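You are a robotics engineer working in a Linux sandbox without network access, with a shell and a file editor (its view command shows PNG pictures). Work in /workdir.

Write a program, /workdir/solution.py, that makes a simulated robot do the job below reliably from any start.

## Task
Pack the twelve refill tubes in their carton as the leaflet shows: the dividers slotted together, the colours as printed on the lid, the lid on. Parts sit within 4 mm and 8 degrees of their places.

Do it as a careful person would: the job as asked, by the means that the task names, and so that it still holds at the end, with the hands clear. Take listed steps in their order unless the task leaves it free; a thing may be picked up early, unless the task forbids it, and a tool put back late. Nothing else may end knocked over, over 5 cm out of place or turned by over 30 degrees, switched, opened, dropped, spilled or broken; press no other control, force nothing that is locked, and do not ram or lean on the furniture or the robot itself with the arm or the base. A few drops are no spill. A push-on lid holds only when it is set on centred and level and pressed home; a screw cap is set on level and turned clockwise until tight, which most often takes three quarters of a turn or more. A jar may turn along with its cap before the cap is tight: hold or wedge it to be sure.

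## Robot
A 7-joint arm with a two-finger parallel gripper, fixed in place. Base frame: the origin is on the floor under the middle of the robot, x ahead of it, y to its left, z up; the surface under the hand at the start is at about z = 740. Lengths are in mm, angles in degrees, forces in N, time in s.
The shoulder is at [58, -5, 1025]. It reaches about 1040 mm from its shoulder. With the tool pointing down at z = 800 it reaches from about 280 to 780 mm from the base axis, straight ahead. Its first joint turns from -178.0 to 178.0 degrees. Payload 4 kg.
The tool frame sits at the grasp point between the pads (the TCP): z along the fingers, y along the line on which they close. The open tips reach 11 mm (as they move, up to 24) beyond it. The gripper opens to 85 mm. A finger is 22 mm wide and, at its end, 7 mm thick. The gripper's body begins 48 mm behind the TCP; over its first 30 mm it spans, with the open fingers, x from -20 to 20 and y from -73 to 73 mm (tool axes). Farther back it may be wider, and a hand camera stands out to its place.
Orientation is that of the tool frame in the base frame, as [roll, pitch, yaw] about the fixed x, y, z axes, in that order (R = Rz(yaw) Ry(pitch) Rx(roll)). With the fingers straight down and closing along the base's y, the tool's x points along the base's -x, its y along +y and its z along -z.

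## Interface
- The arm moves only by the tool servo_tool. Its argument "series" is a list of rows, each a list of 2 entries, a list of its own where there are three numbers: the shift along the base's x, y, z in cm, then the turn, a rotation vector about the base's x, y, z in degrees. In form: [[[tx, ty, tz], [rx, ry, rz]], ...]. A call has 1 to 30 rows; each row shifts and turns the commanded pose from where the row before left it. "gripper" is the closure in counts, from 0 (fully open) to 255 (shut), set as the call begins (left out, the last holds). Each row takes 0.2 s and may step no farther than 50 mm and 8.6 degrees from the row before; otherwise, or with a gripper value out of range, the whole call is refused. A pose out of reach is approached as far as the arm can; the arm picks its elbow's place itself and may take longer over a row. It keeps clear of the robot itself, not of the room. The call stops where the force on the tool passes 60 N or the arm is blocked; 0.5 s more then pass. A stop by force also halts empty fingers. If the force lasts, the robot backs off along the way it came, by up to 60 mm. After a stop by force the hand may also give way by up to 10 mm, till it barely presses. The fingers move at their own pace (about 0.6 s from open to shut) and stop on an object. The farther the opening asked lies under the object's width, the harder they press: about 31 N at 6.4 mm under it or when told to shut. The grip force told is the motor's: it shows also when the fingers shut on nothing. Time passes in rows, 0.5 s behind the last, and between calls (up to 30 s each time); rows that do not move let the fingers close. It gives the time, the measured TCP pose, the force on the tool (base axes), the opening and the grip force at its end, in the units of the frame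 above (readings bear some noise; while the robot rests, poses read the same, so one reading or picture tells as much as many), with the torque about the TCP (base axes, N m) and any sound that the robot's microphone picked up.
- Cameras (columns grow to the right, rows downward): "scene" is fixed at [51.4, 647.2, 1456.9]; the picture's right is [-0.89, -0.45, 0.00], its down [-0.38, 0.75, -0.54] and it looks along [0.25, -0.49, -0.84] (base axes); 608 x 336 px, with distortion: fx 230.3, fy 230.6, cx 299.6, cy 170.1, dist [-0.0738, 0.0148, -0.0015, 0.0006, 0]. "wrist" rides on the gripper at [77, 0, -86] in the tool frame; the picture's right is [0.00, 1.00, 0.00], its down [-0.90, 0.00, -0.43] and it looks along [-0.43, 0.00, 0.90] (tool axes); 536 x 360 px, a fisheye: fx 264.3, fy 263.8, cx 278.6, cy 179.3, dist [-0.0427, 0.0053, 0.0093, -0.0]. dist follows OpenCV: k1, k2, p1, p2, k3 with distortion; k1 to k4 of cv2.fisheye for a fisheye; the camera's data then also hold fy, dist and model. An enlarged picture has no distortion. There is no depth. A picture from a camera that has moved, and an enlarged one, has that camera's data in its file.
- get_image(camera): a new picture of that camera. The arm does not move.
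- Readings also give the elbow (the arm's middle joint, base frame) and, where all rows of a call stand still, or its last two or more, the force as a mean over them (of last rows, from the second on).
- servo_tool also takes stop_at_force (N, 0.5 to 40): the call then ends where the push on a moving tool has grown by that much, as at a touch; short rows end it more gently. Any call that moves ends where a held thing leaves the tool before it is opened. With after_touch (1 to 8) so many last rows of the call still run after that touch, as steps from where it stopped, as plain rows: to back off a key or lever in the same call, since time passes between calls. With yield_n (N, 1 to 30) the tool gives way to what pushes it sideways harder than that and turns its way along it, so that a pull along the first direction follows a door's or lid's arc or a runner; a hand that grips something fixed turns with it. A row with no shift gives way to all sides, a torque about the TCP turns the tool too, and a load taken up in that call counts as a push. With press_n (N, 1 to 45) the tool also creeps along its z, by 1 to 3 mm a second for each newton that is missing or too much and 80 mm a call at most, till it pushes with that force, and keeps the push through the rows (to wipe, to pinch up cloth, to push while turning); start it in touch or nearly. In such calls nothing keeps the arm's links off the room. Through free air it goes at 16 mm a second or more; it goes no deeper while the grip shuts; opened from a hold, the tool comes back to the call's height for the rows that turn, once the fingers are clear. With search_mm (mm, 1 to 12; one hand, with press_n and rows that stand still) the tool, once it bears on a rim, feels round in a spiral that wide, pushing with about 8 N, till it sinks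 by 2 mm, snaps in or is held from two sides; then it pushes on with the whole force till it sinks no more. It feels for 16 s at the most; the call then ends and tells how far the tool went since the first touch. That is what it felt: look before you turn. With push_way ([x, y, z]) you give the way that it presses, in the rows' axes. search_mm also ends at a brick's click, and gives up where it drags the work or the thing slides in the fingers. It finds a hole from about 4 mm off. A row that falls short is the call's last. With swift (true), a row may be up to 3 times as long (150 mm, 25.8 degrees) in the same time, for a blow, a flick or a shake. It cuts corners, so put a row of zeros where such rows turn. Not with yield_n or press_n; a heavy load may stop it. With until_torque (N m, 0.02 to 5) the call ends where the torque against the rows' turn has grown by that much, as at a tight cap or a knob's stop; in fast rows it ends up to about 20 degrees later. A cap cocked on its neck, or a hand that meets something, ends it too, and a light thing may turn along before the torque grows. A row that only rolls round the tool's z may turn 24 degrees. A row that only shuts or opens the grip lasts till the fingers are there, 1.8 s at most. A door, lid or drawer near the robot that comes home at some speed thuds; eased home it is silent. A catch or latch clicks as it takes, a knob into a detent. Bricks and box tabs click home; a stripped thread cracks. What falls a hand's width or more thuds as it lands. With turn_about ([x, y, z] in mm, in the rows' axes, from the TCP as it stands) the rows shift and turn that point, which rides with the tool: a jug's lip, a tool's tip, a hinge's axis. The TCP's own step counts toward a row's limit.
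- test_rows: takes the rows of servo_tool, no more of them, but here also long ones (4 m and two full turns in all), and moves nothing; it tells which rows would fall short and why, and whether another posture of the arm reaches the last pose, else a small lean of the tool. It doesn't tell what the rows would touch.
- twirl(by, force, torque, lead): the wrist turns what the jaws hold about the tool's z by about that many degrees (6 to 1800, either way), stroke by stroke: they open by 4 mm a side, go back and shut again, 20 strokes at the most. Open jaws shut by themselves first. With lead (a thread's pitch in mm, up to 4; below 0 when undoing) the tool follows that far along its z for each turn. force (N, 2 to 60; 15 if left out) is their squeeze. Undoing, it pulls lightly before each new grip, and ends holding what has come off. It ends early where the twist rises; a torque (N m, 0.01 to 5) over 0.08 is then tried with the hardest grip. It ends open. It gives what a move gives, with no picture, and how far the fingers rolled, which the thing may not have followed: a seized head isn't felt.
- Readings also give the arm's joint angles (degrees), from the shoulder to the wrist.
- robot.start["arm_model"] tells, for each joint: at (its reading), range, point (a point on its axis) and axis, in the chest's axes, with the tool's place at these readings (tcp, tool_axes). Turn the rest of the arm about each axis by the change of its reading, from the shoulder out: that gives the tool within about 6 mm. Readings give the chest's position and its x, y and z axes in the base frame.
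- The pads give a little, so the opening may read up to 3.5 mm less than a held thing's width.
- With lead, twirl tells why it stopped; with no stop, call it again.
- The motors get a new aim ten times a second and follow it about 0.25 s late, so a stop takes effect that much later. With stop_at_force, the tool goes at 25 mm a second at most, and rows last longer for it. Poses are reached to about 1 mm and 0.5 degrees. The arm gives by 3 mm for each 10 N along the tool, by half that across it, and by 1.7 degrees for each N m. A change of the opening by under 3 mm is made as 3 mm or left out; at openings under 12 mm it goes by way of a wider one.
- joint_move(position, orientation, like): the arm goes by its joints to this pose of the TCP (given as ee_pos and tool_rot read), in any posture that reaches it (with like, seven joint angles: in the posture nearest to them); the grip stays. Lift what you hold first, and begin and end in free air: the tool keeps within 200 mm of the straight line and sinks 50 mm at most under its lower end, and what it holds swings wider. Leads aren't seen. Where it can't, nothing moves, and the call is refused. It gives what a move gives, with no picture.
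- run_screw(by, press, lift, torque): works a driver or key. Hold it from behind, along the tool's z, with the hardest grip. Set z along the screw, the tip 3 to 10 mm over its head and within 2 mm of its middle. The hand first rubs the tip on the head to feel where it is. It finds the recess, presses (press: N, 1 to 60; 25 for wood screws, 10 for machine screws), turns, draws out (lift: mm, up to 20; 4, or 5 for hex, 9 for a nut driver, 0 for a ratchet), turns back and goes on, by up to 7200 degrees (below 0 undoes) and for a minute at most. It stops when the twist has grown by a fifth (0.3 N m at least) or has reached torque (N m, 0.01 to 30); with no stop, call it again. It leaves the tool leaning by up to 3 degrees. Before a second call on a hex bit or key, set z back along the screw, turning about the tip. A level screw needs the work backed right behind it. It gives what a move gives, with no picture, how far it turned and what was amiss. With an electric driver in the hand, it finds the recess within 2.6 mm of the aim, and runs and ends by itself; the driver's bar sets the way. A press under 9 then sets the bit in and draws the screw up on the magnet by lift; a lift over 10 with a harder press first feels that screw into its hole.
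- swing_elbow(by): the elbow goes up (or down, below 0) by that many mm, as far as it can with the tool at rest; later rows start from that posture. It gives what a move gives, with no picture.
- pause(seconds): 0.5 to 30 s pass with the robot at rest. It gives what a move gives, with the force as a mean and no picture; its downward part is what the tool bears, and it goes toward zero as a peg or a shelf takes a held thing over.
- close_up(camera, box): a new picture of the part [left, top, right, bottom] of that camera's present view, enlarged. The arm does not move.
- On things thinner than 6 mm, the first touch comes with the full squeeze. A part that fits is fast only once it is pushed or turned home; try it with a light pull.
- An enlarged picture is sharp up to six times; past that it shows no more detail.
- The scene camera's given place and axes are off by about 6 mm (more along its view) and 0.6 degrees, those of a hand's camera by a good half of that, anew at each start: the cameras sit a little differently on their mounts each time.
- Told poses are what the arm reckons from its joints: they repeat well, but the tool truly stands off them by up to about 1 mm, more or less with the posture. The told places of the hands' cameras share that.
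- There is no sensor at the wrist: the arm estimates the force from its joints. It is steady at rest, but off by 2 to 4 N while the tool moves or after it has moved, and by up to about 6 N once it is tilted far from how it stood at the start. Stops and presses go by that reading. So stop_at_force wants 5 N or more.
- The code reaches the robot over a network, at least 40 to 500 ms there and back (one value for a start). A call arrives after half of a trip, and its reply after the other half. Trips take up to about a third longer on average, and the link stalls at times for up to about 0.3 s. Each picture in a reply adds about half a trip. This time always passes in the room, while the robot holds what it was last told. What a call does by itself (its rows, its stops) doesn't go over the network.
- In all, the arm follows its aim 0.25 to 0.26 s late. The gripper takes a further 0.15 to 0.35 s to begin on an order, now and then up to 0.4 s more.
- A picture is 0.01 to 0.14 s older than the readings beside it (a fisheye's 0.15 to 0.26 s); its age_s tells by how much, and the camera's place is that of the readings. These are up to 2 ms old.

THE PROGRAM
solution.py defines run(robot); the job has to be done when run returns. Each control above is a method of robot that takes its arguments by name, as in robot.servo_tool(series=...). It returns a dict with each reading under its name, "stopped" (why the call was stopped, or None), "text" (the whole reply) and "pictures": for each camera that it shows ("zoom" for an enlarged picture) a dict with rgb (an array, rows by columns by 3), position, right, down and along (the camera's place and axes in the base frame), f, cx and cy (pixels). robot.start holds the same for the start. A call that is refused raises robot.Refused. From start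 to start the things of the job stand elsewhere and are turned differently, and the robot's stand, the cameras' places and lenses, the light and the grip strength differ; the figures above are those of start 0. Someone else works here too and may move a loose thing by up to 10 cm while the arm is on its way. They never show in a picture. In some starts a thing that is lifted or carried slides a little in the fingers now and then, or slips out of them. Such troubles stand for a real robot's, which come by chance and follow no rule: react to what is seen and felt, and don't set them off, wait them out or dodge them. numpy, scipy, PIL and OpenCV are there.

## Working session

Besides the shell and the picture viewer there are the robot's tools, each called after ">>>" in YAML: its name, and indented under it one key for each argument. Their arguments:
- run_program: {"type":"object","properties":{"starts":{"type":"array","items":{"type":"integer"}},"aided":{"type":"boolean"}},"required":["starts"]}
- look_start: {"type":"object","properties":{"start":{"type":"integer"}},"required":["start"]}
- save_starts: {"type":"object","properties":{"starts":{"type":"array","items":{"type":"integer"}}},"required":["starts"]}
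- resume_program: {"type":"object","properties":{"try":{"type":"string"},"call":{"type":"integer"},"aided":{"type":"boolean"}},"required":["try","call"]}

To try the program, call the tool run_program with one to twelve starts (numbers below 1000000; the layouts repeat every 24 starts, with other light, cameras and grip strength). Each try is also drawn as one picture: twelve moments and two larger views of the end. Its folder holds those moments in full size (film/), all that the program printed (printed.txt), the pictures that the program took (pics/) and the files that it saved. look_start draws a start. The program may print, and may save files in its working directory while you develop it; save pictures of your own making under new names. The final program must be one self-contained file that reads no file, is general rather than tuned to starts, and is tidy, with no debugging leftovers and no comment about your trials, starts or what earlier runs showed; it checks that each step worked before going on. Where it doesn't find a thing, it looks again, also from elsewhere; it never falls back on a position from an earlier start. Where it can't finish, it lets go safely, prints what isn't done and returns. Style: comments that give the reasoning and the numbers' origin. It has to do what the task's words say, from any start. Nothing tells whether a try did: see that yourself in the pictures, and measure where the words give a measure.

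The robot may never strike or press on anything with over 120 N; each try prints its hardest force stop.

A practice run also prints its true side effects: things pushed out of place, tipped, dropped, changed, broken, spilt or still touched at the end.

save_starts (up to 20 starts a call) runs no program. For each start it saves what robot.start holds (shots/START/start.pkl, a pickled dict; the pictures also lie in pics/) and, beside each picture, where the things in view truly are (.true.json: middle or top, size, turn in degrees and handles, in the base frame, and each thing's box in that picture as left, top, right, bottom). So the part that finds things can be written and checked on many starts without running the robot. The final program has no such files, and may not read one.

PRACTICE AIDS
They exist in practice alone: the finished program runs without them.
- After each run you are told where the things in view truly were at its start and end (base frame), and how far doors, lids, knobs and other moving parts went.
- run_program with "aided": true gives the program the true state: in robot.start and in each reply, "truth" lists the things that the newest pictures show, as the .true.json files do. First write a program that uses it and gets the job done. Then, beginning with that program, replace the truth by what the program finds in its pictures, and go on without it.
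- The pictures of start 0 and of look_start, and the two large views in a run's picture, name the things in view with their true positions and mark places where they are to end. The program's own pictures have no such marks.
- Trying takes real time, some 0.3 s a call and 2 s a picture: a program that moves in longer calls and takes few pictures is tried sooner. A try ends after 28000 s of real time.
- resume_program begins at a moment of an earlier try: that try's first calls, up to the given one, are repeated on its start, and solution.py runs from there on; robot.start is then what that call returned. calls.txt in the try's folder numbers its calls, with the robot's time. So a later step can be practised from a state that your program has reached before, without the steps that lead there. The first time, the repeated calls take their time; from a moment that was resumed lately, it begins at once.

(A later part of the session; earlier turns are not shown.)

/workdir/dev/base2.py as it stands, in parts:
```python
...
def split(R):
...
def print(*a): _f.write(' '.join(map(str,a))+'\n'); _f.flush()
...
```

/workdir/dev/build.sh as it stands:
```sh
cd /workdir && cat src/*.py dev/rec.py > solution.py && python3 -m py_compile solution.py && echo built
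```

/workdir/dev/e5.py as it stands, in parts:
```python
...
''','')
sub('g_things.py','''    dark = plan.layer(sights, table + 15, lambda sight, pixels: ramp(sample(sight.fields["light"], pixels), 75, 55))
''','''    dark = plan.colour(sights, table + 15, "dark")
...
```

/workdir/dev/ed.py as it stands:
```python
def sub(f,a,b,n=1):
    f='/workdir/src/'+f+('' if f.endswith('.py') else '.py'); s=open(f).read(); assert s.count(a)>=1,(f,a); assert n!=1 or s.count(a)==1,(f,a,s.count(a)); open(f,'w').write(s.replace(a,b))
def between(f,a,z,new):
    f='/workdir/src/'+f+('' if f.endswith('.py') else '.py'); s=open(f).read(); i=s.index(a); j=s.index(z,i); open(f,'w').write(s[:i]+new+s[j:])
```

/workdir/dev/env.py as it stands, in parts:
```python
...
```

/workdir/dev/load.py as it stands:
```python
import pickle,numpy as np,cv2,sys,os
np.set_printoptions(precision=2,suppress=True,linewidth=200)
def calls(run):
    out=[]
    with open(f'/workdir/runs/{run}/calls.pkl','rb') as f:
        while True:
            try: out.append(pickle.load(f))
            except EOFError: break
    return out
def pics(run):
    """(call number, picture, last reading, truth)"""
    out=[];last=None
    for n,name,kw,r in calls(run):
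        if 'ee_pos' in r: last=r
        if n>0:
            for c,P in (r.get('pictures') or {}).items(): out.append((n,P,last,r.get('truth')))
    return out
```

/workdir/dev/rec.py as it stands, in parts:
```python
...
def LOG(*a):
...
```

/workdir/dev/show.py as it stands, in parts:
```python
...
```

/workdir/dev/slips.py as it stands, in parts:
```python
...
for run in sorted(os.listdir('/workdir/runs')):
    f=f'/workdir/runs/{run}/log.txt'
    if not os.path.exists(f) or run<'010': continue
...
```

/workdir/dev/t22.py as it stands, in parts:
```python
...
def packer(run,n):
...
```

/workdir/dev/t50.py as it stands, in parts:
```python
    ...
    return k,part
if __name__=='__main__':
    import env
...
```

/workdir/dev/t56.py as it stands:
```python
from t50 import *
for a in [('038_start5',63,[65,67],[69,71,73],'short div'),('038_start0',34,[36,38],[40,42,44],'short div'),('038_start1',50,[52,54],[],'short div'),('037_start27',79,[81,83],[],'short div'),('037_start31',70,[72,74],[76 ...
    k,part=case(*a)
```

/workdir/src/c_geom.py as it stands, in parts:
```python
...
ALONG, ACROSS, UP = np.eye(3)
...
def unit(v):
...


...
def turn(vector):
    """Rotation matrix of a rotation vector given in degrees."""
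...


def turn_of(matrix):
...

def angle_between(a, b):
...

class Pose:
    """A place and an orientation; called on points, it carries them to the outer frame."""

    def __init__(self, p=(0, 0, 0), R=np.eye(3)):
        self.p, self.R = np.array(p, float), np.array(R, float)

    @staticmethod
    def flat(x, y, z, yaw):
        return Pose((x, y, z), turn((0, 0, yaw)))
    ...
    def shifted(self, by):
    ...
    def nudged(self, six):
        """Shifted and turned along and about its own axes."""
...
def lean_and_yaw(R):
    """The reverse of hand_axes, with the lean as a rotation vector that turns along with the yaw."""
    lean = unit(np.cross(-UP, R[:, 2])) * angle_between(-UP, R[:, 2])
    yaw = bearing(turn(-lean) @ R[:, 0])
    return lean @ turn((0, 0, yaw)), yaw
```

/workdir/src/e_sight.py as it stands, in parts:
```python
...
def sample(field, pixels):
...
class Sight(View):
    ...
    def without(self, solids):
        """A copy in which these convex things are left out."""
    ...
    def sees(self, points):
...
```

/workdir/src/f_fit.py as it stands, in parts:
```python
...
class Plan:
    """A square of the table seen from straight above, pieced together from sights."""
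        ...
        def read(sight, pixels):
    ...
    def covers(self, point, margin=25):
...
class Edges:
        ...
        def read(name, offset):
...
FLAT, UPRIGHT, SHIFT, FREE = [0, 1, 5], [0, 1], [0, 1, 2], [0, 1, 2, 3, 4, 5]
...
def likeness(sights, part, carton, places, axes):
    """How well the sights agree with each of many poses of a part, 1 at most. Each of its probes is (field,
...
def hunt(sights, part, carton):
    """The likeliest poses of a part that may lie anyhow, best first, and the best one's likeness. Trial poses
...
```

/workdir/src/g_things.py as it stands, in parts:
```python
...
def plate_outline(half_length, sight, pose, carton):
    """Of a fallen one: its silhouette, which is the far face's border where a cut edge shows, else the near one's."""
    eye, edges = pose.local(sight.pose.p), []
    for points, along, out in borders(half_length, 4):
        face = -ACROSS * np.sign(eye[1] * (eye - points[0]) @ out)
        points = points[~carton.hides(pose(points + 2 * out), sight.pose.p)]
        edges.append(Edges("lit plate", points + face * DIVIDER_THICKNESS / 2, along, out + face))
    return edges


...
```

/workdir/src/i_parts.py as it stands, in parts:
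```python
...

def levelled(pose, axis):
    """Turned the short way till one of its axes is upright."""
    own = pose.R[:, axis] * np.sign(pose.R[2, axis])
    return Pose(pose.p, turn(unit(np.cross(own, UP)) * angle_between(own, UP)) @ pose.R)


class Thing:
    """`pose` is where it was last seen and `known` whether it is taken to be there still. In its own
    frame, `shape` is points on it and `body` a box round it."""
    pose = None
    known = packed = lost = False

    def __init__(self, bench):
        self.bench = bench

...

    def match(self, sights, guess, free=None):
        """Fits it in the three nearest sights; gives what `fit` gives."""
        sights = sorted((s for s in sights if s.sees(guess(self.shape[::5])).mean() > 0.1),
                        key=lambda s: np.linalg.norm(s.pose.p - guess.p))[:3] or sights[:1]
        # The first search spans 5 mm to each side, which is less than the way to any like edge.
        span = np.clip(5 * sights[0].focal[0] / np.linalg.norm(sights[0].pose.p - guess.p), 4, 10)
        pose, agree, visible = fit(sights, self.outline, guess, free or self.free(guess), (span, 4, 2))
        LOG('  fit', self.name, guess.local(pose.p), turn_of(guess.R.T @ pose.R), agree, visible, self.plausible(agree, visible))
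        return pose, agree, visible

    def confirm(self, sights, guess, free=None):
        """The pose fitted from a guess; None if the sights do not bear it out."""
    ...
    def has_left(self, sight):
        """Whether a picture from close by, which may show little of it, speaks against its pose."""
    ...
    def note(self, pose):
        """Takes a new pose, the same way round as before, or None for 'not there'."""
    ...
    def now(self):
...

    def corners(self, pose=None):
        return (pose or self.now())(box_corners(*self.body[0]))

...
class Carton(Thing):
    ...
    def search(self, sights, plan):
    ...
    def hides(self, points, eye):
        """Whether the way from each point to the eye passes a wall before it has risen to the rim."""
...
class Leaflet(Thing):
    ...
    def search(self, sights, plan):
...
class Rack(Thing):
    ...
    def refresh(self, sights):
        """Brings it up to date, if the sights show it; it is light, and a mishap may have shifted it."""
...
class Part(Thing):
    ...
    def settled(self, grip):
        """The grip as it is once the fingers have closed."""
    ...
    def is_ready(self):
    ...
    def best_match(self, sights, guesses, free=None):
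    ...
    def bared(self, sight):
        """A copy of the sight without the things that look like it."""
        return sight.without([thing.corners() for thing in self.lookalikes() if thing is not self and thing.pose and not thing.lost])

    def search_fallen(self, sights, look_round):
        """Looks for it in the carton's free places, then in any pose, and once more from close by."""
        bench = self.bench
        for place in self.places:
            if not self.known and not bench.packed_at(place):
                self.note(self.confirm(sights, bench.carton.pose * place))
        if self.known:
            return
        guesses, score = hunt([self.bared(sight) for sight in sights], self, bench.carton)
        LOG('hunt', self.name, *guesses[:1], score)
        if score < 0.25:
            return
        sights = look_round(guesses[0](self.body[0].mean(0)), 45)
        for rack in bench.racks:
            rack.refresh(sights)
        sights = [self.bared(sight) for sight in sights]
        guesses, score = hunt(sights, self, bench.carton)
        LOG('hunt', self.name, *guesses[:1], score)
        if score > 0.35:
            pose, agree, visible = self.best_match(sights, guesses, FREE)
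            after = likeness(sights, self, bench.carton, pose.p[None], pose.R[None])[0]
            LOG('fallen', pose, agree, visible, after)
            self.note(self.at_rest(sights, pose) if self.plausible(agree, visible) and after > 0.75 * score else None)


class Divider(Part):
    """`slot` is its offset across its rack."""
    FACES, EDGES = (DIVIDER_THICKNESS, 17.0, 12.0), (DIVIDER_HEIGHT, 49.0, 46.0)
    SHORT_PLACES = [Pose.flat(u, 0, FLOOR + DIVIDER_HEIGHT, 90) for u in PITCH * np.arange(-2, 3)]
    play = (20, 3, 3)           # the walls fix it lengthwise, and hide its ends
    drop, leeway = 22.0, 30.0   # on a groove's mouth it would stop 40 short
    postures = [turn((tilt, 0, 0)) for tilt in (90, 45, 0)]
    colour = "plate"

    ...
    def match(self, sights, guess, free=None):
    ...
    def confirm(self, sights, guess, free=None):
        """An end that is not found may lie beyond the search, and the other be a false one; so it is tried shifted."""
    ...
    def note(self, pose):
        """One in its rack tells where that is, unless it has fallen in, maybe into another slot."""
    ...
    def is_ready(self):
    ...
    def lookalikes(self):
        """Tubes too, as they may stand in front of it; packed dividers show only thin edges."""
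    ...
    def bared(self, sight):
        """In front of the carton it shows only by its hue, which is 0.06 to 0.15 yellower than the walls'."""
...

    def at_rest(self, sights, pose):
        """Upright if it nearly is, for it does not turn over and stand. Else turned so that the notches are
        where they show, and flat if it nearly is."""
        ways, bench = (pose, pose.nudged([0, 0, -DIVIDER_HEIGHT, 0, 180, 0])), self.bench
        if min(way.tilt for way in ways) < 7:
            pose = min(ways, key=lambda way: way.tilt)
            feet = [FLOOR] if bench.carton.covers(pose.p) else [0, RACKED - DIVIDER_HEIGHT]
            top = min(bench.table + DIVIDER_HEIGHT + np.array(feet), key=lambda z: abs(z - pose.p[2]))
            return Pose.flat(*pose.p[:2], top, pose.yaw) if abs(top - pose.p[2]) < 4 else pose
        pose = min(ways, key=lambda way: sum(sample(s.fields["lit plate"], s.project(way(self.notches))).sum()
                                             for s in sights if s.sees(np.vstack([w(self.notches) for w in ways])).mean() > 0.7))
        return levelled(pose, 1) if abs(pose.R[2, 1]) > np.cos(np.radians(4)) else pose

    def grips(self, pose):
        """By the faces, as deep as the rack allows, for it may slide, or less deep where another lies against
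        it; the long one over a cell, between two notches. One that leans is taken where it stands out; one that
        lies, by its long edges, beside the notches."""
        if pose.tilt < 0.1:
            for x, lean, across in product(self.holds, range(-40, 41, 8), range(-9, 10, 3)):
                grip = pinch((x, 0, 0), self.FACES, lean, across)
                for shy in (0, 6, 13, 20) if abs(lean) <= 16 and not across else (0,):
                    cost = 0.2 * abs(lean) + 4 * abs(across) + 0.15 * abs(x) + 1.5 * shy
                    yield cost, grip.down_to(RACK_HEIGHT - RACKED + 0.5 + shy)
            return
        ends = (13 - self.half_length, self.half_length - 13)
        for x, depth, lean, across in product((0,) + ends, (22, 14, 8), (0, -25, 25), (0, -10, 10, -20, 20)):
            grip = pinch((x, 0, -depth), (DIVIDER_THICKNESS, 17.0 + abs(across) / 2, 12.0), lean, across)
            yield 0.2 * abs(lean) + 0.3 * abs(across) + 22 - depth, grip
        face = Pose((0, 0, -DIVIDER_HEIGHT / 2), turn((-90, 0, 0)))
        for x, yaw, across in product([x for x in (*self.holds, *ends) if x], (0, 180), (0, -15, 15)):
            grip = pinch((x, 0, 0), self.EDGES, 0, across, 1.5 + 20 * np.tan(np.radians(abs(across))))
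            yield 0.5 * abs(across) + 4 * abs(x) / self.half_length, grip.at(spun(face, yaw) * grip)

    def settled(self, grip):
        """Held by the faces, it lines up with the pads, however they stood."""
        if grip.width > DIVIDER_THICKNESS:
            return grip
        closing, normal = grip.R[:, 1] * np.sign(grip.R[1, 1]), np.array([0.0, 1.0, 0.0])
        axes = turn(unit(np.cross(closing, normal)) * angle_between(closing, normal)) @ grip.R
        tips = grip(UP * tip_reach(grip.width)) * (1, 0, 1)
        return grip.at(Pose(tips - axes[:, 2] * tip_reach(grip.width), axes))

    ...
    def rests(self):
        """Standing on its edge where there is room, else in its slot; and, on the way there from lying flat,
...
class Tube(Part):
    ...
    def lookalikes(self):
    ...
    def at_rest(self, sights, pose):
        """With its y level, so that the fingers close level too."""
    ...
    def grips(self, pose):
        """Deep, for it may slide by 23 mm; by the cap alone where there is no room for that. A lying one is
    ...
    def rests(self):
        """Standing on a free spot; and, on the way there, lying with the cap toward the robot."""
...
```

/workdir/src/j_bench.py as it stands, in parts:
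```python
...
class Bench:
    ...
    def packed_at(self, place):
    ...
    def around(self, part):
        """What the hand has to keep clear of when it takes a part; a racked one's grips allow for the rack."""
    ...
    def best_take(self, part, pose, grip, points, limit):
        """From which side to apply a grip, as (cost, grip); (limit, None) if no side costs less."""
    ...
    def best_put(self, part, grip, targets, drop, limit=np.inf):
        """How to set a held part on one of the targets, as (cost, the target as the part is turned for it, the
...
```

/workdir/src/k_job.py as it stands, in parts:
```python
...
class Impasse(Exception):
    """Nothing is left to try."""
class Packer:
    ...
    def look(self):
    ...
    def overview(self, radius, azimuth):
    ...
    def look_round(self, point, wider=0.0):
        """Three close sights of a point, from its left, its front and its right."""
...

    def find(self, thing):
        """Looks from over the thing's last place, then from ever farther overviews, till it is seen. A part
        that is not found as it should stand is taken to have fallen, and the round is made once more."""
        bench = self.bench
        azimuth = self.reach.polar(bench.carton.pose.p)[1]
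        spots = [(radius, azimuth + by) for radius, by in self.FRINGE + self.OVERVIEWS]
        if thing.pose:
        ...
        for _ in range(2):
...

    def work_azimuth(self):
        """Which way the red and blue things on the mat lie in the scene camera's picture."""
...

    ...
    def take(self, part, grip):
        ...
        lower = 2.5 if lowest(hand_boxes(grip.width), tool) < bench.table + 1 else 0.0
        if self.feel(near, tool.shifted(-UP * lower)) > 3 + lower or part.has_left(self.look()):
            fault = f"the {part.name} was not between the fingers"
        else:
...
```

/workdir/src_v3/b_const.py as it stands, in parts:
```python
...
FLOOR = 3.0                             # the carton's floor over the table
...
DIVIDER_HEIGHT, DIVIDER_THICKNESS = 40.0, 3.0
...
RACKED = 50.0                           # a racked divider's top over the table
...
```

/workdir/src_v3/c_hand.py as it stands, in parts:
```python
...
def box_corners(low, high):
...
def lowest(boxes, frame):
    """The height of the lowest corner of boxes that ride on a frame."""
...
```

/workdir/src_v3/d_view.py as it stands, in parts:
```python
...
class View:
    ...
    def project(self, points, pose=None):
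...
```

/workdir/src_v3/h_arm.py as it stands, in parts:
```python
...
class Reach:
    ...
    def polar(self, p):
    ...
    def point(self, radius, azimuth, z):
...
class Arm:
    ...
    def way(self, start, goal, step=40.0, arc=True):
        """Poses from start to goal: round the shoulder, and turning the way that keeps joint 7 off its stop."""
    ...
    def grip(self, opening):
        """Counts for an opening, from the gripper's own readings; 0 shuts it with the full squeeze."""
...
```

View /workdir/tmp/a.png

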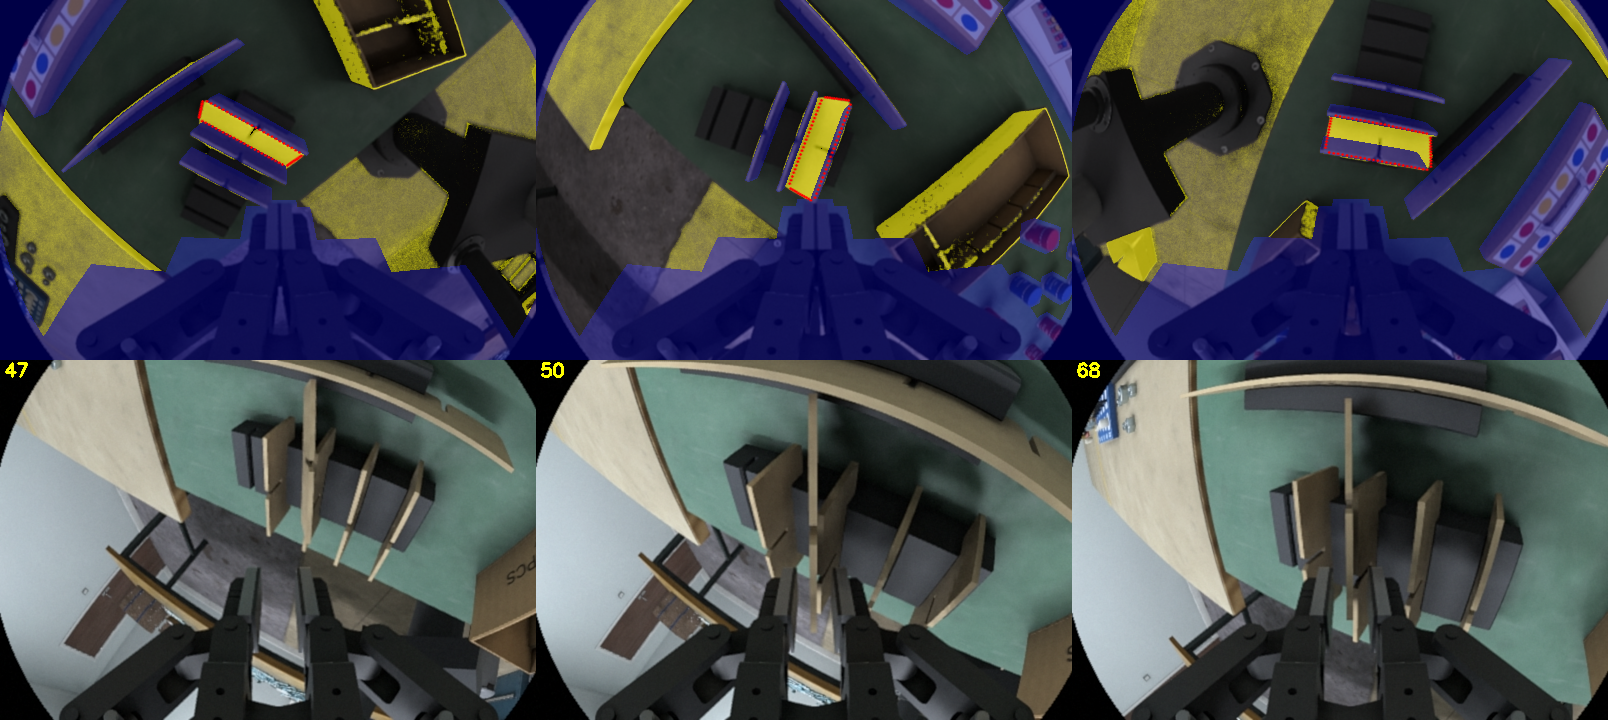

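```bash
cd /workdir/dev; python3 - <<'E'
from ed import *
sub('i_parts','''    def match(self, sights, guess, free=None):
        sights = [self.bared(s) if guess.tilt > 0.1 and "plate" not in s.fields else s for s in sights]
        return super().match(sights, guess, free)

''','')
sub('k_job','> 3 + lower or part.has_left(self.look()):','> 3 + lower or part.is_ready() and part.has_left(self.look()):')
between('i_parts','    def search_fallen','class Divider(Part)','''    def search_fallen(self, sights, look_round):
        """Looks for it in the carton's free places, then in any pose: first in these sights, then from close by."""
        bench = self.bench
        for place in self.places:
            if not self.known and not bench.packed_at(place):
                self.note(self.confirm(sights, bench.carton.pose * place))
        if self.known:
            return
        guesses, score = hunt([self.bared(sight) for sight in sights], self, bench.carton)
        LOG('hunt', self.name, *guesses[:1], score)
        if score < 0.25:
            return
        sights = look_round(guesses[0](self.body[0].mean(0)), 45)
        for rack in bench.racks:
            rack.refresh(sights)
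        sights = [self.bared(sight) for sight in sights]
        guesses, score = hunt(sights, self, bench.carton)
        LOG('hunt', self.name, *guesses[:1], score)
        if score > 0.35:
            pose, agree, visible = self.best_match(sights, guesses, FREE)
            kept = likeness(sights, self, bench.carton, pose.p[None], pose.R[None])[0] / score
            LOG('fallen', pose, agree, visible, kept)
            if agree.sum() >= max(30, 0.5 * visible.sum()) and kept > 0.6:
                self.note(self.at_rest(sights, pose))


''')
sub('i_parts','''        return sight.without([thing.corners() for thing in self.lookalikes() if thing is not self and thing.pose and not thing.lost])''','''        return sight.without([thing.corners(margin=1.0) for thing in self.lookalikes()
                              if thing is not self and thing.pose and not thing.lost])''')
sub('i_parts','''    def corners(self, pose=None):
        return (pose or self.now())(box_corners(*self.body[0]))''','''    def corners(self, pose=None, margin=0.0):
        return (pose or self.now())(box_corners(self.body[0, 0] - margin, self.body[0, 1] + margin))''')
E
grep -n -B12 -m1 '^SLIDE' ../runs/038_start3/log.txt | cut -c1-130 | grep -v '  fit'; grep -B8 -m1 '^SLIDE' ../runs/038_start4/log.txt | cut -c1-130| grep -v '  fit';  grep -B40 -m1 '^SLIDE' ../runs/038_start3/log.txt | grep get_i | tail -5; grep -B40 -m1 '^SLIDE' ../runs/038_start4/log.txt | grep get_i | tail -5; grep -A1 -m1 '^SLIDE' ../runs/038_start[34]/log.txt | cut -c1-70
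```

```text
268-plan short divider P[[-55.7 620.  769.5]|[41.4 21.8 52.5]] 6.0 [0. 0. 0.] [37.    0.    2.45]
269-plan short divider P[[ 38.4 508.3 769.5]|[ 17.5  56.3 136. ]] 6.2 [-20.   0.   0.] [-37.     8.36   0.97]
270-plan short divider P[[-68.7 581.9 769.5]|[ 17.5  56.3 136. ]] 26.6 [-21. -24.   0.] [26.67  7.58  6.82]
271-plan short divider P[[ 69.2 534.2 769.5]|[  25.5  -48.4 -116.9]] 6.1 [20.  0.  0.] [-37.     8.36   0.97]
272-plan short divider P[[ 53.4 511.1 769.5]|[  25.5  -48.4 -116.9]] 4.6 [0. 0. 0.] [37.   -0.    2.45]
273-plan short divider P[[-40.7 622.8 769.5]|[ 43.6 -13.5 -32.7]] 6.1 [20.  0.  0.] [-37.     8.36   0.97]
274-plan short divider P[[ 66.5 549.1 769.5]|[ 43.6 -13.5 -32.7]] 9.2 [20.  0.  0.] [37.    8.36  0.97]
275-plan short divider P[[ 58.8 692.9 769.5]|[ 42.8 -17.1 -41.3]] inf None None
276-plan short divider P[[142.1 613.6 769.5]|[ 42.8 -17.1 -41.3]] inf None None
277-plan short divider P[[121.7 592.2 769.5]|[ 21.2  52.9 127.7]] inf None None
278-plan short divider P[[ 38.5 671.5 769.5]|[ 21.2  52.9 127.7]] inf None None
279-plan short divider P[[227.  515.5 738.2]|[83.6 56.9 48.3]] inf None None
280:SLIDE short divider [-65.78  23.94   0.  ] [-65.78  23.94   0.  ] P[[207.4 519.3 768. ]|[ -68.3 -164.9  -15.6]] (array([-8.9 ,
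plan long divider P[[ 67.9 599.5 769.1]|[ 21.1  52.9 127.8]] 6.2 [-20.   0.   0.] [-116.5     8.36    0.97]
plan long divider P[[102.  635.4 769.1]|[ 42.8 -17.1 -41.2]] 4.2 [0. 0. 0.] [-116.5     0.      2.45]
plan long divider P[[102.  635.4 769.1]|[ 42.8 -17.1 -41.2]] 4.2 [0. 0. 0.] [-116.5     0.      2.45]
plan long divider P[[145.4 719.2 769.1]|[ 42.3 -18.8 -45.4]] 3.6 [0. 0. 0.] [-116.5     0.      2.45]
plan long divider P[[145.4 719.2 769.1]|[ 42.3 -18.8 -45.4]] 3.6 [0. 0. 0.] [-116.5     0.      2.45]
plan long divider P[[123.4 699.4 769.1]|[ 22.8  51.3 123.7]] 28.1 [21. 24.  0.] [-126.83    7.58    6.82]
plan long divider P[[123.4 699.4 769.1]|[ 22.8  51.3 123.7]] 28.1 [21. 24.  0.] [-126.83    7.58    6.82]
plan long divider P[[262.1 593.2 743.7]|[ -38.1   93.3 -107. ]] inf None None
SLIDE long divider [-35.   -60.62   0.  ] [-35.   -60.62   0.  ] P[[248.3 607.4 766.8]|[ 68.9 166.3   0. ]] (array([0., 0., 0.]), 
  #141 get_image wrist
  #200 get_image wrist
  #202 get_image wrist
  #204 get_image wrist
../runs/038_start3/log.txt:SLIDE short divider [-65.78  23.94   0.  ] 
../runs/038_start3/log.txt-  #142 servo 1 grip=255 t270 200.5 494.7 92
--
../runs/038_start4/log.txt:SLIDE long divider [-35.   -60.62   0.  ] [
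../runs/038_start4/log.txt-  #205 servo 1 grip=255 t394 237.4 577.7 92
```

```bash
cd /workdir/dev; python3 - <<'E'
from ed import *
sub('i_parts','''                self.note(self.at_rest(sights, pose))
''','''                pose = self.at_rest(sights, pose)
                gap = lowest(self.body, pose) - bench.table - FLOOR * bench.carton.covers(pose.p)
                self.note(pose.shifted(-UP * gap) if gap < 4 else pose)
''')
E
cat > t58.py <<'E'
from t50 import *
import env
def why(run,n,snap=True):
    k,C=packer(run,n); b=k.bench; L=env.LOG; env.LOG=lambda *a:0
    part=[p for p in b.parts if p.known and not p.packed and not p.is_ready()][0]
    gap=lowest(part.body,part.pose)-b.table
    if gap<4 and snap: part.pose=part.pose.shifted(-UP*gap)
    R=list(b.rests(part)); props=R[1][0]
    pts=b.around(part); o=[]
    for cost,g in part.grips(part.pose):
        t,turned=b.best_take(part,part.pose,g,pts,np.inf)
        if turned: o.append((g.width,round(g.p[0]),round(t),[round(b.best_put(part,part.settled(turned),T,d)[0],0) for T,d in R]))
    print(run,n,part.pose,'gap %.1f'%gap,'rests',len(R[0][0]),len(props),'of',len(part.rests()[1]),'takes',len(o),str(o).replace('np.float64','')[:200])
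    env.LOG=L
    return k,part
if __name__=='__main__':
  for run in sys.argv[1:]:
    L=open(f'/workdir/runs/{run}/log.txt').read().split('\n')
    for i,l in enumerate(L):
        if l.startswith('SLIDE') and L[i+1].startswith('  #'): why(run,int(re.match(r'  #(\d+)',L[i+1]).group(1)))
E
python3 t58.py 038_start3 038_start4 | cut -c1-330
```

```text
038_start3 142 P[[227.  515.5 743.1]|[83.6 56.9 48.3]] gap -4.9 rests 15 8 of 12 takes 0 []
038_start3 161 P[[166.1 537.6 743.2]|[86.6 57.7 46.1]] gap -7.8 rests 15 8 of 12 takes 4 [(40.0, -20, 6, [inf, (6.0)]), (40.0, -20, 10, [inf, inf]), (40.0, -37, 5, [inf, (6.0)]), (40.0, -37, 9, [inf, inf])]
038_start3 183 P[[139.9 532.5 742.1]|[89.7 45.2 40.3]] gap -4.5 rests 15 8 of 12 takes 0 []
038_start3 204 P[[135.8 508.5 742.3]|[88.8 45.8 39.4]] gap -4.3 rests 15 8 of 12 takes 4 [(40.0, -20, 6, [inf, (6.0)]), (40.0, 20, 7, [inf, (5.0)]), (40.0, -37, 6, [inf, (6.0)]), (40.0, 37, 7, [inf, (5.0)])]
038_start3 226 P[[192.6 509.2 741.7]|[88.9 45.5 40.1]] gap -4.3 rests 15 8 of 12 takes 0 []
038_start3 247 P[[135.8 531.3 742. ]|[88.3 44.9 39.7]] gap -3.8 rests 15 8 of 12 takes 1 [(40.0, 20, 8, [inf, (5.0)])]
038_start3 269 P[[131.  506.7 742.1]|[87.7 44.7 39.8]] gap -4.2 rests 15 8 of 12 takes 4 [(40.0, -20, 6, [inf, (6.0)]), (40.0, 20, 7, [inf, (5.0)]), (40.0, -37, 6, [inf, (6.0)]), (40.0, 37, 7, [inf, (5.0)])]
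038_start3 290 P[[190.1 530.  749.5]|[73.2 38.4 43.9]] gap -5.0 rests 15 8 of 12 takes 4 [(40.0, -20, 7, [inf, (6.0)]), (40.0, -20, 10, [inf, (4.0)]), (40.0, -37, 6, [inf, (6.0)]), (40.0, -37, 10, [inf, (4.0)])]
038_start3 312 P[[124.4 529.8 746.7]|[78.4 36.8 38.3]] gap -4.3 rests 15 8 of 12 takes 2 [(40.0, 20, 10, [inf, (5.0)]), (40.0, 20, 6, [inf, (5.0)])]
038_start4 205 P[[262.1 593.2 746.8]|[ -38.1   93.3 -107. ]] gap -3.1 rests 5 8 of 8 takes 4 [(40.0, -22, 8, [inf, (7.0)]), (40.0, 22, 12, [inf, (8.0)]), (40.0, 22, 8, [inf, (5.0)]), (40.0, -22, 11, [inf, (8.0)])]
038_start4 227 P[[234.9 546.6 744.7]|[ -39.4   96.5 -104.5]] gap -3.2 rests 5 8 of 8 takes 2 [(40.0, -116, 7, [inf, inf]), (40.0, -116, 10, [inf, inf])]
038_start4 250 P[[180.3 529.4 746.4]|[ -38.9   93.7 -106.1]] gap -4.1 rests 5 8 of 8 takes 8 [(40.0, -66, 7, [inf, (9.0)]), (40.0, 66, 11, [inf, (8.0)]), (40.0, 66, 7, [inf, (4.0)]), (40.0, -66, 10, [inf, (10.0)]), (40.0, -116, 7, [inf, inf]), (40.0, 116, 11, [inf, inf]), (40.0, 116, 7, [inf,
038_start4 272 P[[119.8 523.  745.8]|[ -36.7   96.3 -107.8]] gap -2.4 rests 6 8 of 8 takes 8 [(40.0, -22, 7, [inf, (4.0)]), (40.0, -22, 10, [inf, (7.0)]), (40.0, -66, 7, [inf, (5.0)]), (40.0, 66, 12, [inf, (8.0)]), (40.0, 66, 9, [inf, (4.0)]), (40.0, -66, 9, [inf, (7.0)]), (40.0, -116, 7, [in
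038_start4 293 P[[145.6 514.  746.8]|[ -36.    94.8 -109.1]] gap -3.3 rests 6 8 of 8 takes 12 [(40.0, -22, 8, [inf, (5.0)]), (40.0, 22, 10, [inf, (8.0)]), (40.0, 22, 8, [inf, (4.0)]), (40.0, -22, 10, [inf, (7.0)]), (40.0, -66, 8, [inf, (5.0)]), (40.0, 66, 11, [inf, (8.0)]), (40.0, 66, 8, [inf,
```

```bash
cd /workdir/dev; python3 - <<'E'
from ed import *
between('i_parts','def levelled','class Thing','')
sub('i_parts','''                pose = self.at_rest(sights, pose)
                gap = lowest(self.body, pose) - bench.table - FLOOR * bench.carton.covers(pose.p)
                self.note(pose.shifted(-UP * gap) if gap < 4 else pose)
''','''                self.note(self.grounded(self.at_rest(sights, pose), 4))
''')
sub('i_parts','''    def search_fallen(self''','''    def grounded(self, pose, within):
        """On the table or the carton's floor, unless it is higher than that by more than `within`."""
        gap = lowest(self.body, pose) - self.bench.table - FLOOR * self.bench.carton.covers(pose.p)
        return pose.shifted(-UP * gap) if gap < within else pose

    def search_fallen(self''')
between('i_parts','''    def at_rest(self, sights, pose):
        """Upright if''','    def grips(self, pose):\n        """By the faces','''    def at_rest(self, sights, pose):
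        """Upright if it nearly is, for it does not turn over and stand. Else turned so that the notches are
        where they show; and flat if that fits about as well, since the pictures tell its tilt only roughly."""
        ways = pose, pose.nudged([0, 0, -DIVIDER_HEIGHT, 0, 180, 0])
        if min(way.tilt for way in ways) < 7:
            pose = min(ways, key=lambda way: way.tilt)
            upright, racked = Pose.flat(*pose.p, pose.yaw), self.bench.table + RACKED
            return Pose.flat(*pose.p[:2], racked, pose.yaw) if abs(pose.p[2] - racked) < 4 else upright
        notches = np.vstack([way(self.notches) for way in ways])
        pose = min(ways, key=lambda way: sum(sample(s.fields["lit plate"], s.project(way(self.notches))).sum()
                                             for s in sights if s.sees(notches).mean() > 0.7))
        middle = self.body[0].mean(0)
        axes = aligning(pose.R[:, 1] * np.sign(pose.R[2, 1]), UP) @ pose.R
        flat, agree, _ = self.match(sights, self.grounded(Pose(pose(middle) - axes @ middle, axes), 8))
        return flat if agree.sum() > 0.85 * self.match(sights, pose, FREE)[1].sum() else pose

''')
sub('c_geom','''class Pose:''','''def aligning(a, b):
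    """Rotation matrix that turns one direction into another the short way."""
    return turn(unit(np.cross(a, b)) * angle_between(a, b))


class Pose:''')
sub('i_parts','''        closing, normal = grip.R[:, 1] * np.sign(grip.R[1, 1]), np.array([0.0, 1.0, 0.0])
        axes = turn(unit(np.cross(closing, normal)) * angle_between(closing, normal)) @ grip.R
''','''        axes = aligning(grip.R[:, 1] * np.sign(grip.R[1, 1]), ACROSS) @ grip.R
''')
sub('c_geom','''    lean = unit(np.cross(-UP, R[:, 2])) * angle_between(-UP, R[:, 2])
''','''    lean = turn_of(aligning(-UP, R[:, 2]))
''')
between('k_job','    def find(self, thing)','    def work_azimuth','''    def sweep(self, thing):
        """Sights in which to look for a thing, and the point they are about: from over its last place, from
        close by if it fell, and then from ever farther overviews."""
        azimuth = self.reach.polar(self.bench.carton.pose.p)[1]
        spots, sights = [(radius, azimuth + by) for radius, by in self.FRINGE + self.OVERVIEWS], []
        if thing.pose:
            radius, toward = self.reach.polar(thing.pose.p)
            spots.sort(key=lambda spot: np.linalg.norm(self.reach.point(spot[0] + 90, spot[1], 0) - thing.pose.p))
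            spots[:0] = [(min(radius - 60, 620), toward + by) for by in (-7, 7)]
        if thing.lost:
            yield self.look_round(thing.pose.p, 45), thing.pose.p
        for radius, toward in spots:
            sights.append(self.overview(radius, toward))
            if len(sights) > 1 or not thing.lost:
                yield sights[-4:], self.reach.point(radius + 130, toward, 0)

    def find(self, thing):
        """A part that is not found as it should stand is taken to have fallen, and the round is made once more."""
        thing.lost = thing.lost or isinstance(thing, Part) and thing.pose is not None and not thing.is_ready()
        for _ in range(2):
            for sights, middle in self.sweep(thing):
                thing.search(sights, Plan(middle, 450, 2.5))
                if thing.lost:
                    thing.search_fallen(sights[-3:], self.look_round)
                if thing.known:
                    return
            thing.lost = isinstance(thing, Part) and thing.pose is not None
        raise Impasse(f"the {thing.name} was not found")

''')
E
python3 - <<'E'
import re
s=open('/workdir/dev/t56.py').read().replace("for a in [","for a in [('038_start2',84,[86,88],[90,92,95],'short div'),('038_start3',131,[133,135],[137,139,141],'short div'),('038_start4',194,[196,198],[200,202,204],'long div'),")
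open('/workdir/dev/t56.py','w').write(s)
E
grep -B30 -m1 '^SLIDE' ../runs/038_start3/log.txt >/dev/null; grep 'get_i\|slipped\|^SLIDE' ../runs/038_start3/log.txt | grep -B7 -m1 SLIDE | cut -c1-30 | tr '\n' ' ';  grep 'get_i\|slipped\|^SLIDE' ../runs/038_start4/log.txt | grep -B7 -m1 SLIDE | cut -c1-30 | tr '\n' ' '; echo;  python3 t56.py 2>&1 | grep -v '^look\|^search\|^  fit\|^hunt' | cut -c1-200
```

```text
PRINT Again: the short divider   #130 get_image wrist   #132 get_image wrist   #134 get_image wrist   #136 get_image wrist   #138 get_image wrist   #141 get_image wrist SLIDE short divider [-65.78  2 PRINT Again: the long divider    #194 get_image wrist   #196 get_image wrist   #198 get_image wrist   #200 get_image wrist   #202 get_image wrist   #204 get_image wrist SLIDE long divider [-35.   -60 
fallen P[[157.2 532.6 793.7]|[42.6 24.9 57.6]] [ 0  0 22 30] [36 24 23 33] 0.8975544918929121
==> 038_start2 84 False c [181.46 527.85 860.86] yaw 86.2 tilt 0.2 3.9s
    true [139.0, 543.0, 778.0] 62.0 49 [764.0, 792.0]
Traceback (most recent call last):
  File "/workdir/dev/t56.py", line 3, in <module>
    k,part=case(*a)
           ~~~~^^^^
  File "/workdir/dev/t50.py", line 8, in case
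    S=[mk(m) for m in far]; N=[mk(m) for m in near]
       ~~^^^
  File "/workdir/dev/t50.py", line 6, in mk
    P,last,T=dict.__getitem__(D,m); s=Sight(P,tool_of(last),last['gripper_width']).remount(k.mount); s.truth=T; return s
             ~~~~~~~~~~~~~~~~^^^^^
KeyError: 133
```

```bash
cd /workdir/dev; python3 - <<'E'
from ed import *
sub('g_things','''        points = points[~carton.hides(pose(points + 2 * out), sight.pose.p)]
''','''        beyond = pose(points + 4 * out)
        points = points[sight.sees(beyond) & ~carton.hides(beyond, sight.pose.p)]
''')
E
sed -i "s/131,\[133,135\],\[137,139,141\]/130,[132,134],[136,138,141]/" t56.py;  python3 t56.py 2>&1 | grep -v '^look\|^search\|^  fit\|^hunt' | cut -c1-200
```

```text
fallen P[[156.9 532.5 793.8]|[42.4 24.4 57.8]] [ 0  0 19 31] [26 23 19 32] 0.8985632160659969
==> 038_start2 84 True c [144.24 539.65 780.1 ] yaw 61.1 tilt 46.7 4.4s
    true [139.0, 543.0, 778.0] 62.0 49 [764.0, 792.0]
fallen P[[227.  515.5 738.4]|[83.  56.5 48.4]] [44 70 33 31] [72 70 33 33] 0.8917484882138156
==> 038_start3 130 True c [208.27 523.54 741.67] yaw 67.1 tilt 90.0 6.1s
    true [209.0, 523.0, 741.0] 67.0 90 [740.0, 743.0]
fallen P[[234.3 621.4 738.1]|[  44.4 -109.2  -94.8]] [111 170  13  18] [189 170  18  22] 0.9092327099280638
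==> 038_start4 194 True c [248.6  607.1  741.22] yaw -135.7 tilt 90.0 5.9s
    true [248.0, 607.0, 741.0] -136.0 90 [740.0, 743.0]
fallen P[[552.5 228.7 780.2]|[ 81.6  39.7 -30.9]] [60 54 29 19] [72 72 33 33] 0.9897579278904186
==> 038_start5 63 True c [550.27 248.54 780.61] yaw 5.6 tilt 90.7 4.7s
    true [551.0, 249.0, 779.0] 5.0 89 [743.0, 815.0]
==> 038_start0 34 False c [335.45 508.82 861.76] yaw 53.6 tilt 0.2 3.4s
    true [294.0, 515.0, 773.0] 51.0 23 [739.0, 806.0]
==> 038_start1 50 False c [265.48 611.63 862.32] yaw 45.0 tilt 0.1 2.6s
    true [237.0, 628.0, 759.0] 49.0 17 [740.0, 779.0]
fallen P[[153.2 515.2 780.1]|[  2.4   0.6 -77.4]] [47 24  9 22] [48 48 22 22] 0.7273310301762579
==> 037_start27 79 True c [153.24 515.23 760.77] yaw 102.6 tilt 0.0 3.4s
    true [153.0, 514.0, 760.0] 103.0 0 [740.0, 780.0]
fallen P[[ 80.1 509.9 795.3]|[32.2 15.2 30.5]] [35 55 30 31] [37 72 30 33] 0.9828965163832555
==> 037_start31 70 True c [ 72.55 518.61 778.95] yaw 33.2 tilt 35.1 4.8s
    true [73.0, 518.0, 780.0] 34.0 35 [758.0, 802.0]
fallen P[[ 641.7 -329.9  765.3]|[ 62.2 -74.4 -78.4]] [ 4 72 31 33] [ 4 72 31 33] 0.9462879572918819
==> 037_start47 100 True c [ 661.12 -333.46  764.25] yaw 79.7 tilt 90.0 4.8s
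    true [661.0, -333.0, 765.0] -100.0 90 [764.0, 767.0]
```

```bash
cd /workdir/dev; cat > story.sh <<'E'
# story.sh RUN...: the mishaps of a run in short
for r in "$@"; do echo "== $r"; grep -v '^plan\|^  \|^search\|^HELD\|^placed\|^left\|^tamped\|^mount\|^unknown\|^PRINT Not' /workdir/runs/$r/log.txt | sed 's/short divider/sd/g; s/long divider/ld/g; s/PRINT Again: the//; s/\.[0-9]\b//g; s/\. / /g; s/  */ /g; s/P\[\[ */(/; s/\]|\[ */|/; s/\]\]/)/' | cut -c1-${W:-100}; done
E
sh build.sh; cat drop.py >> ../solution.py
```

```text
built
```

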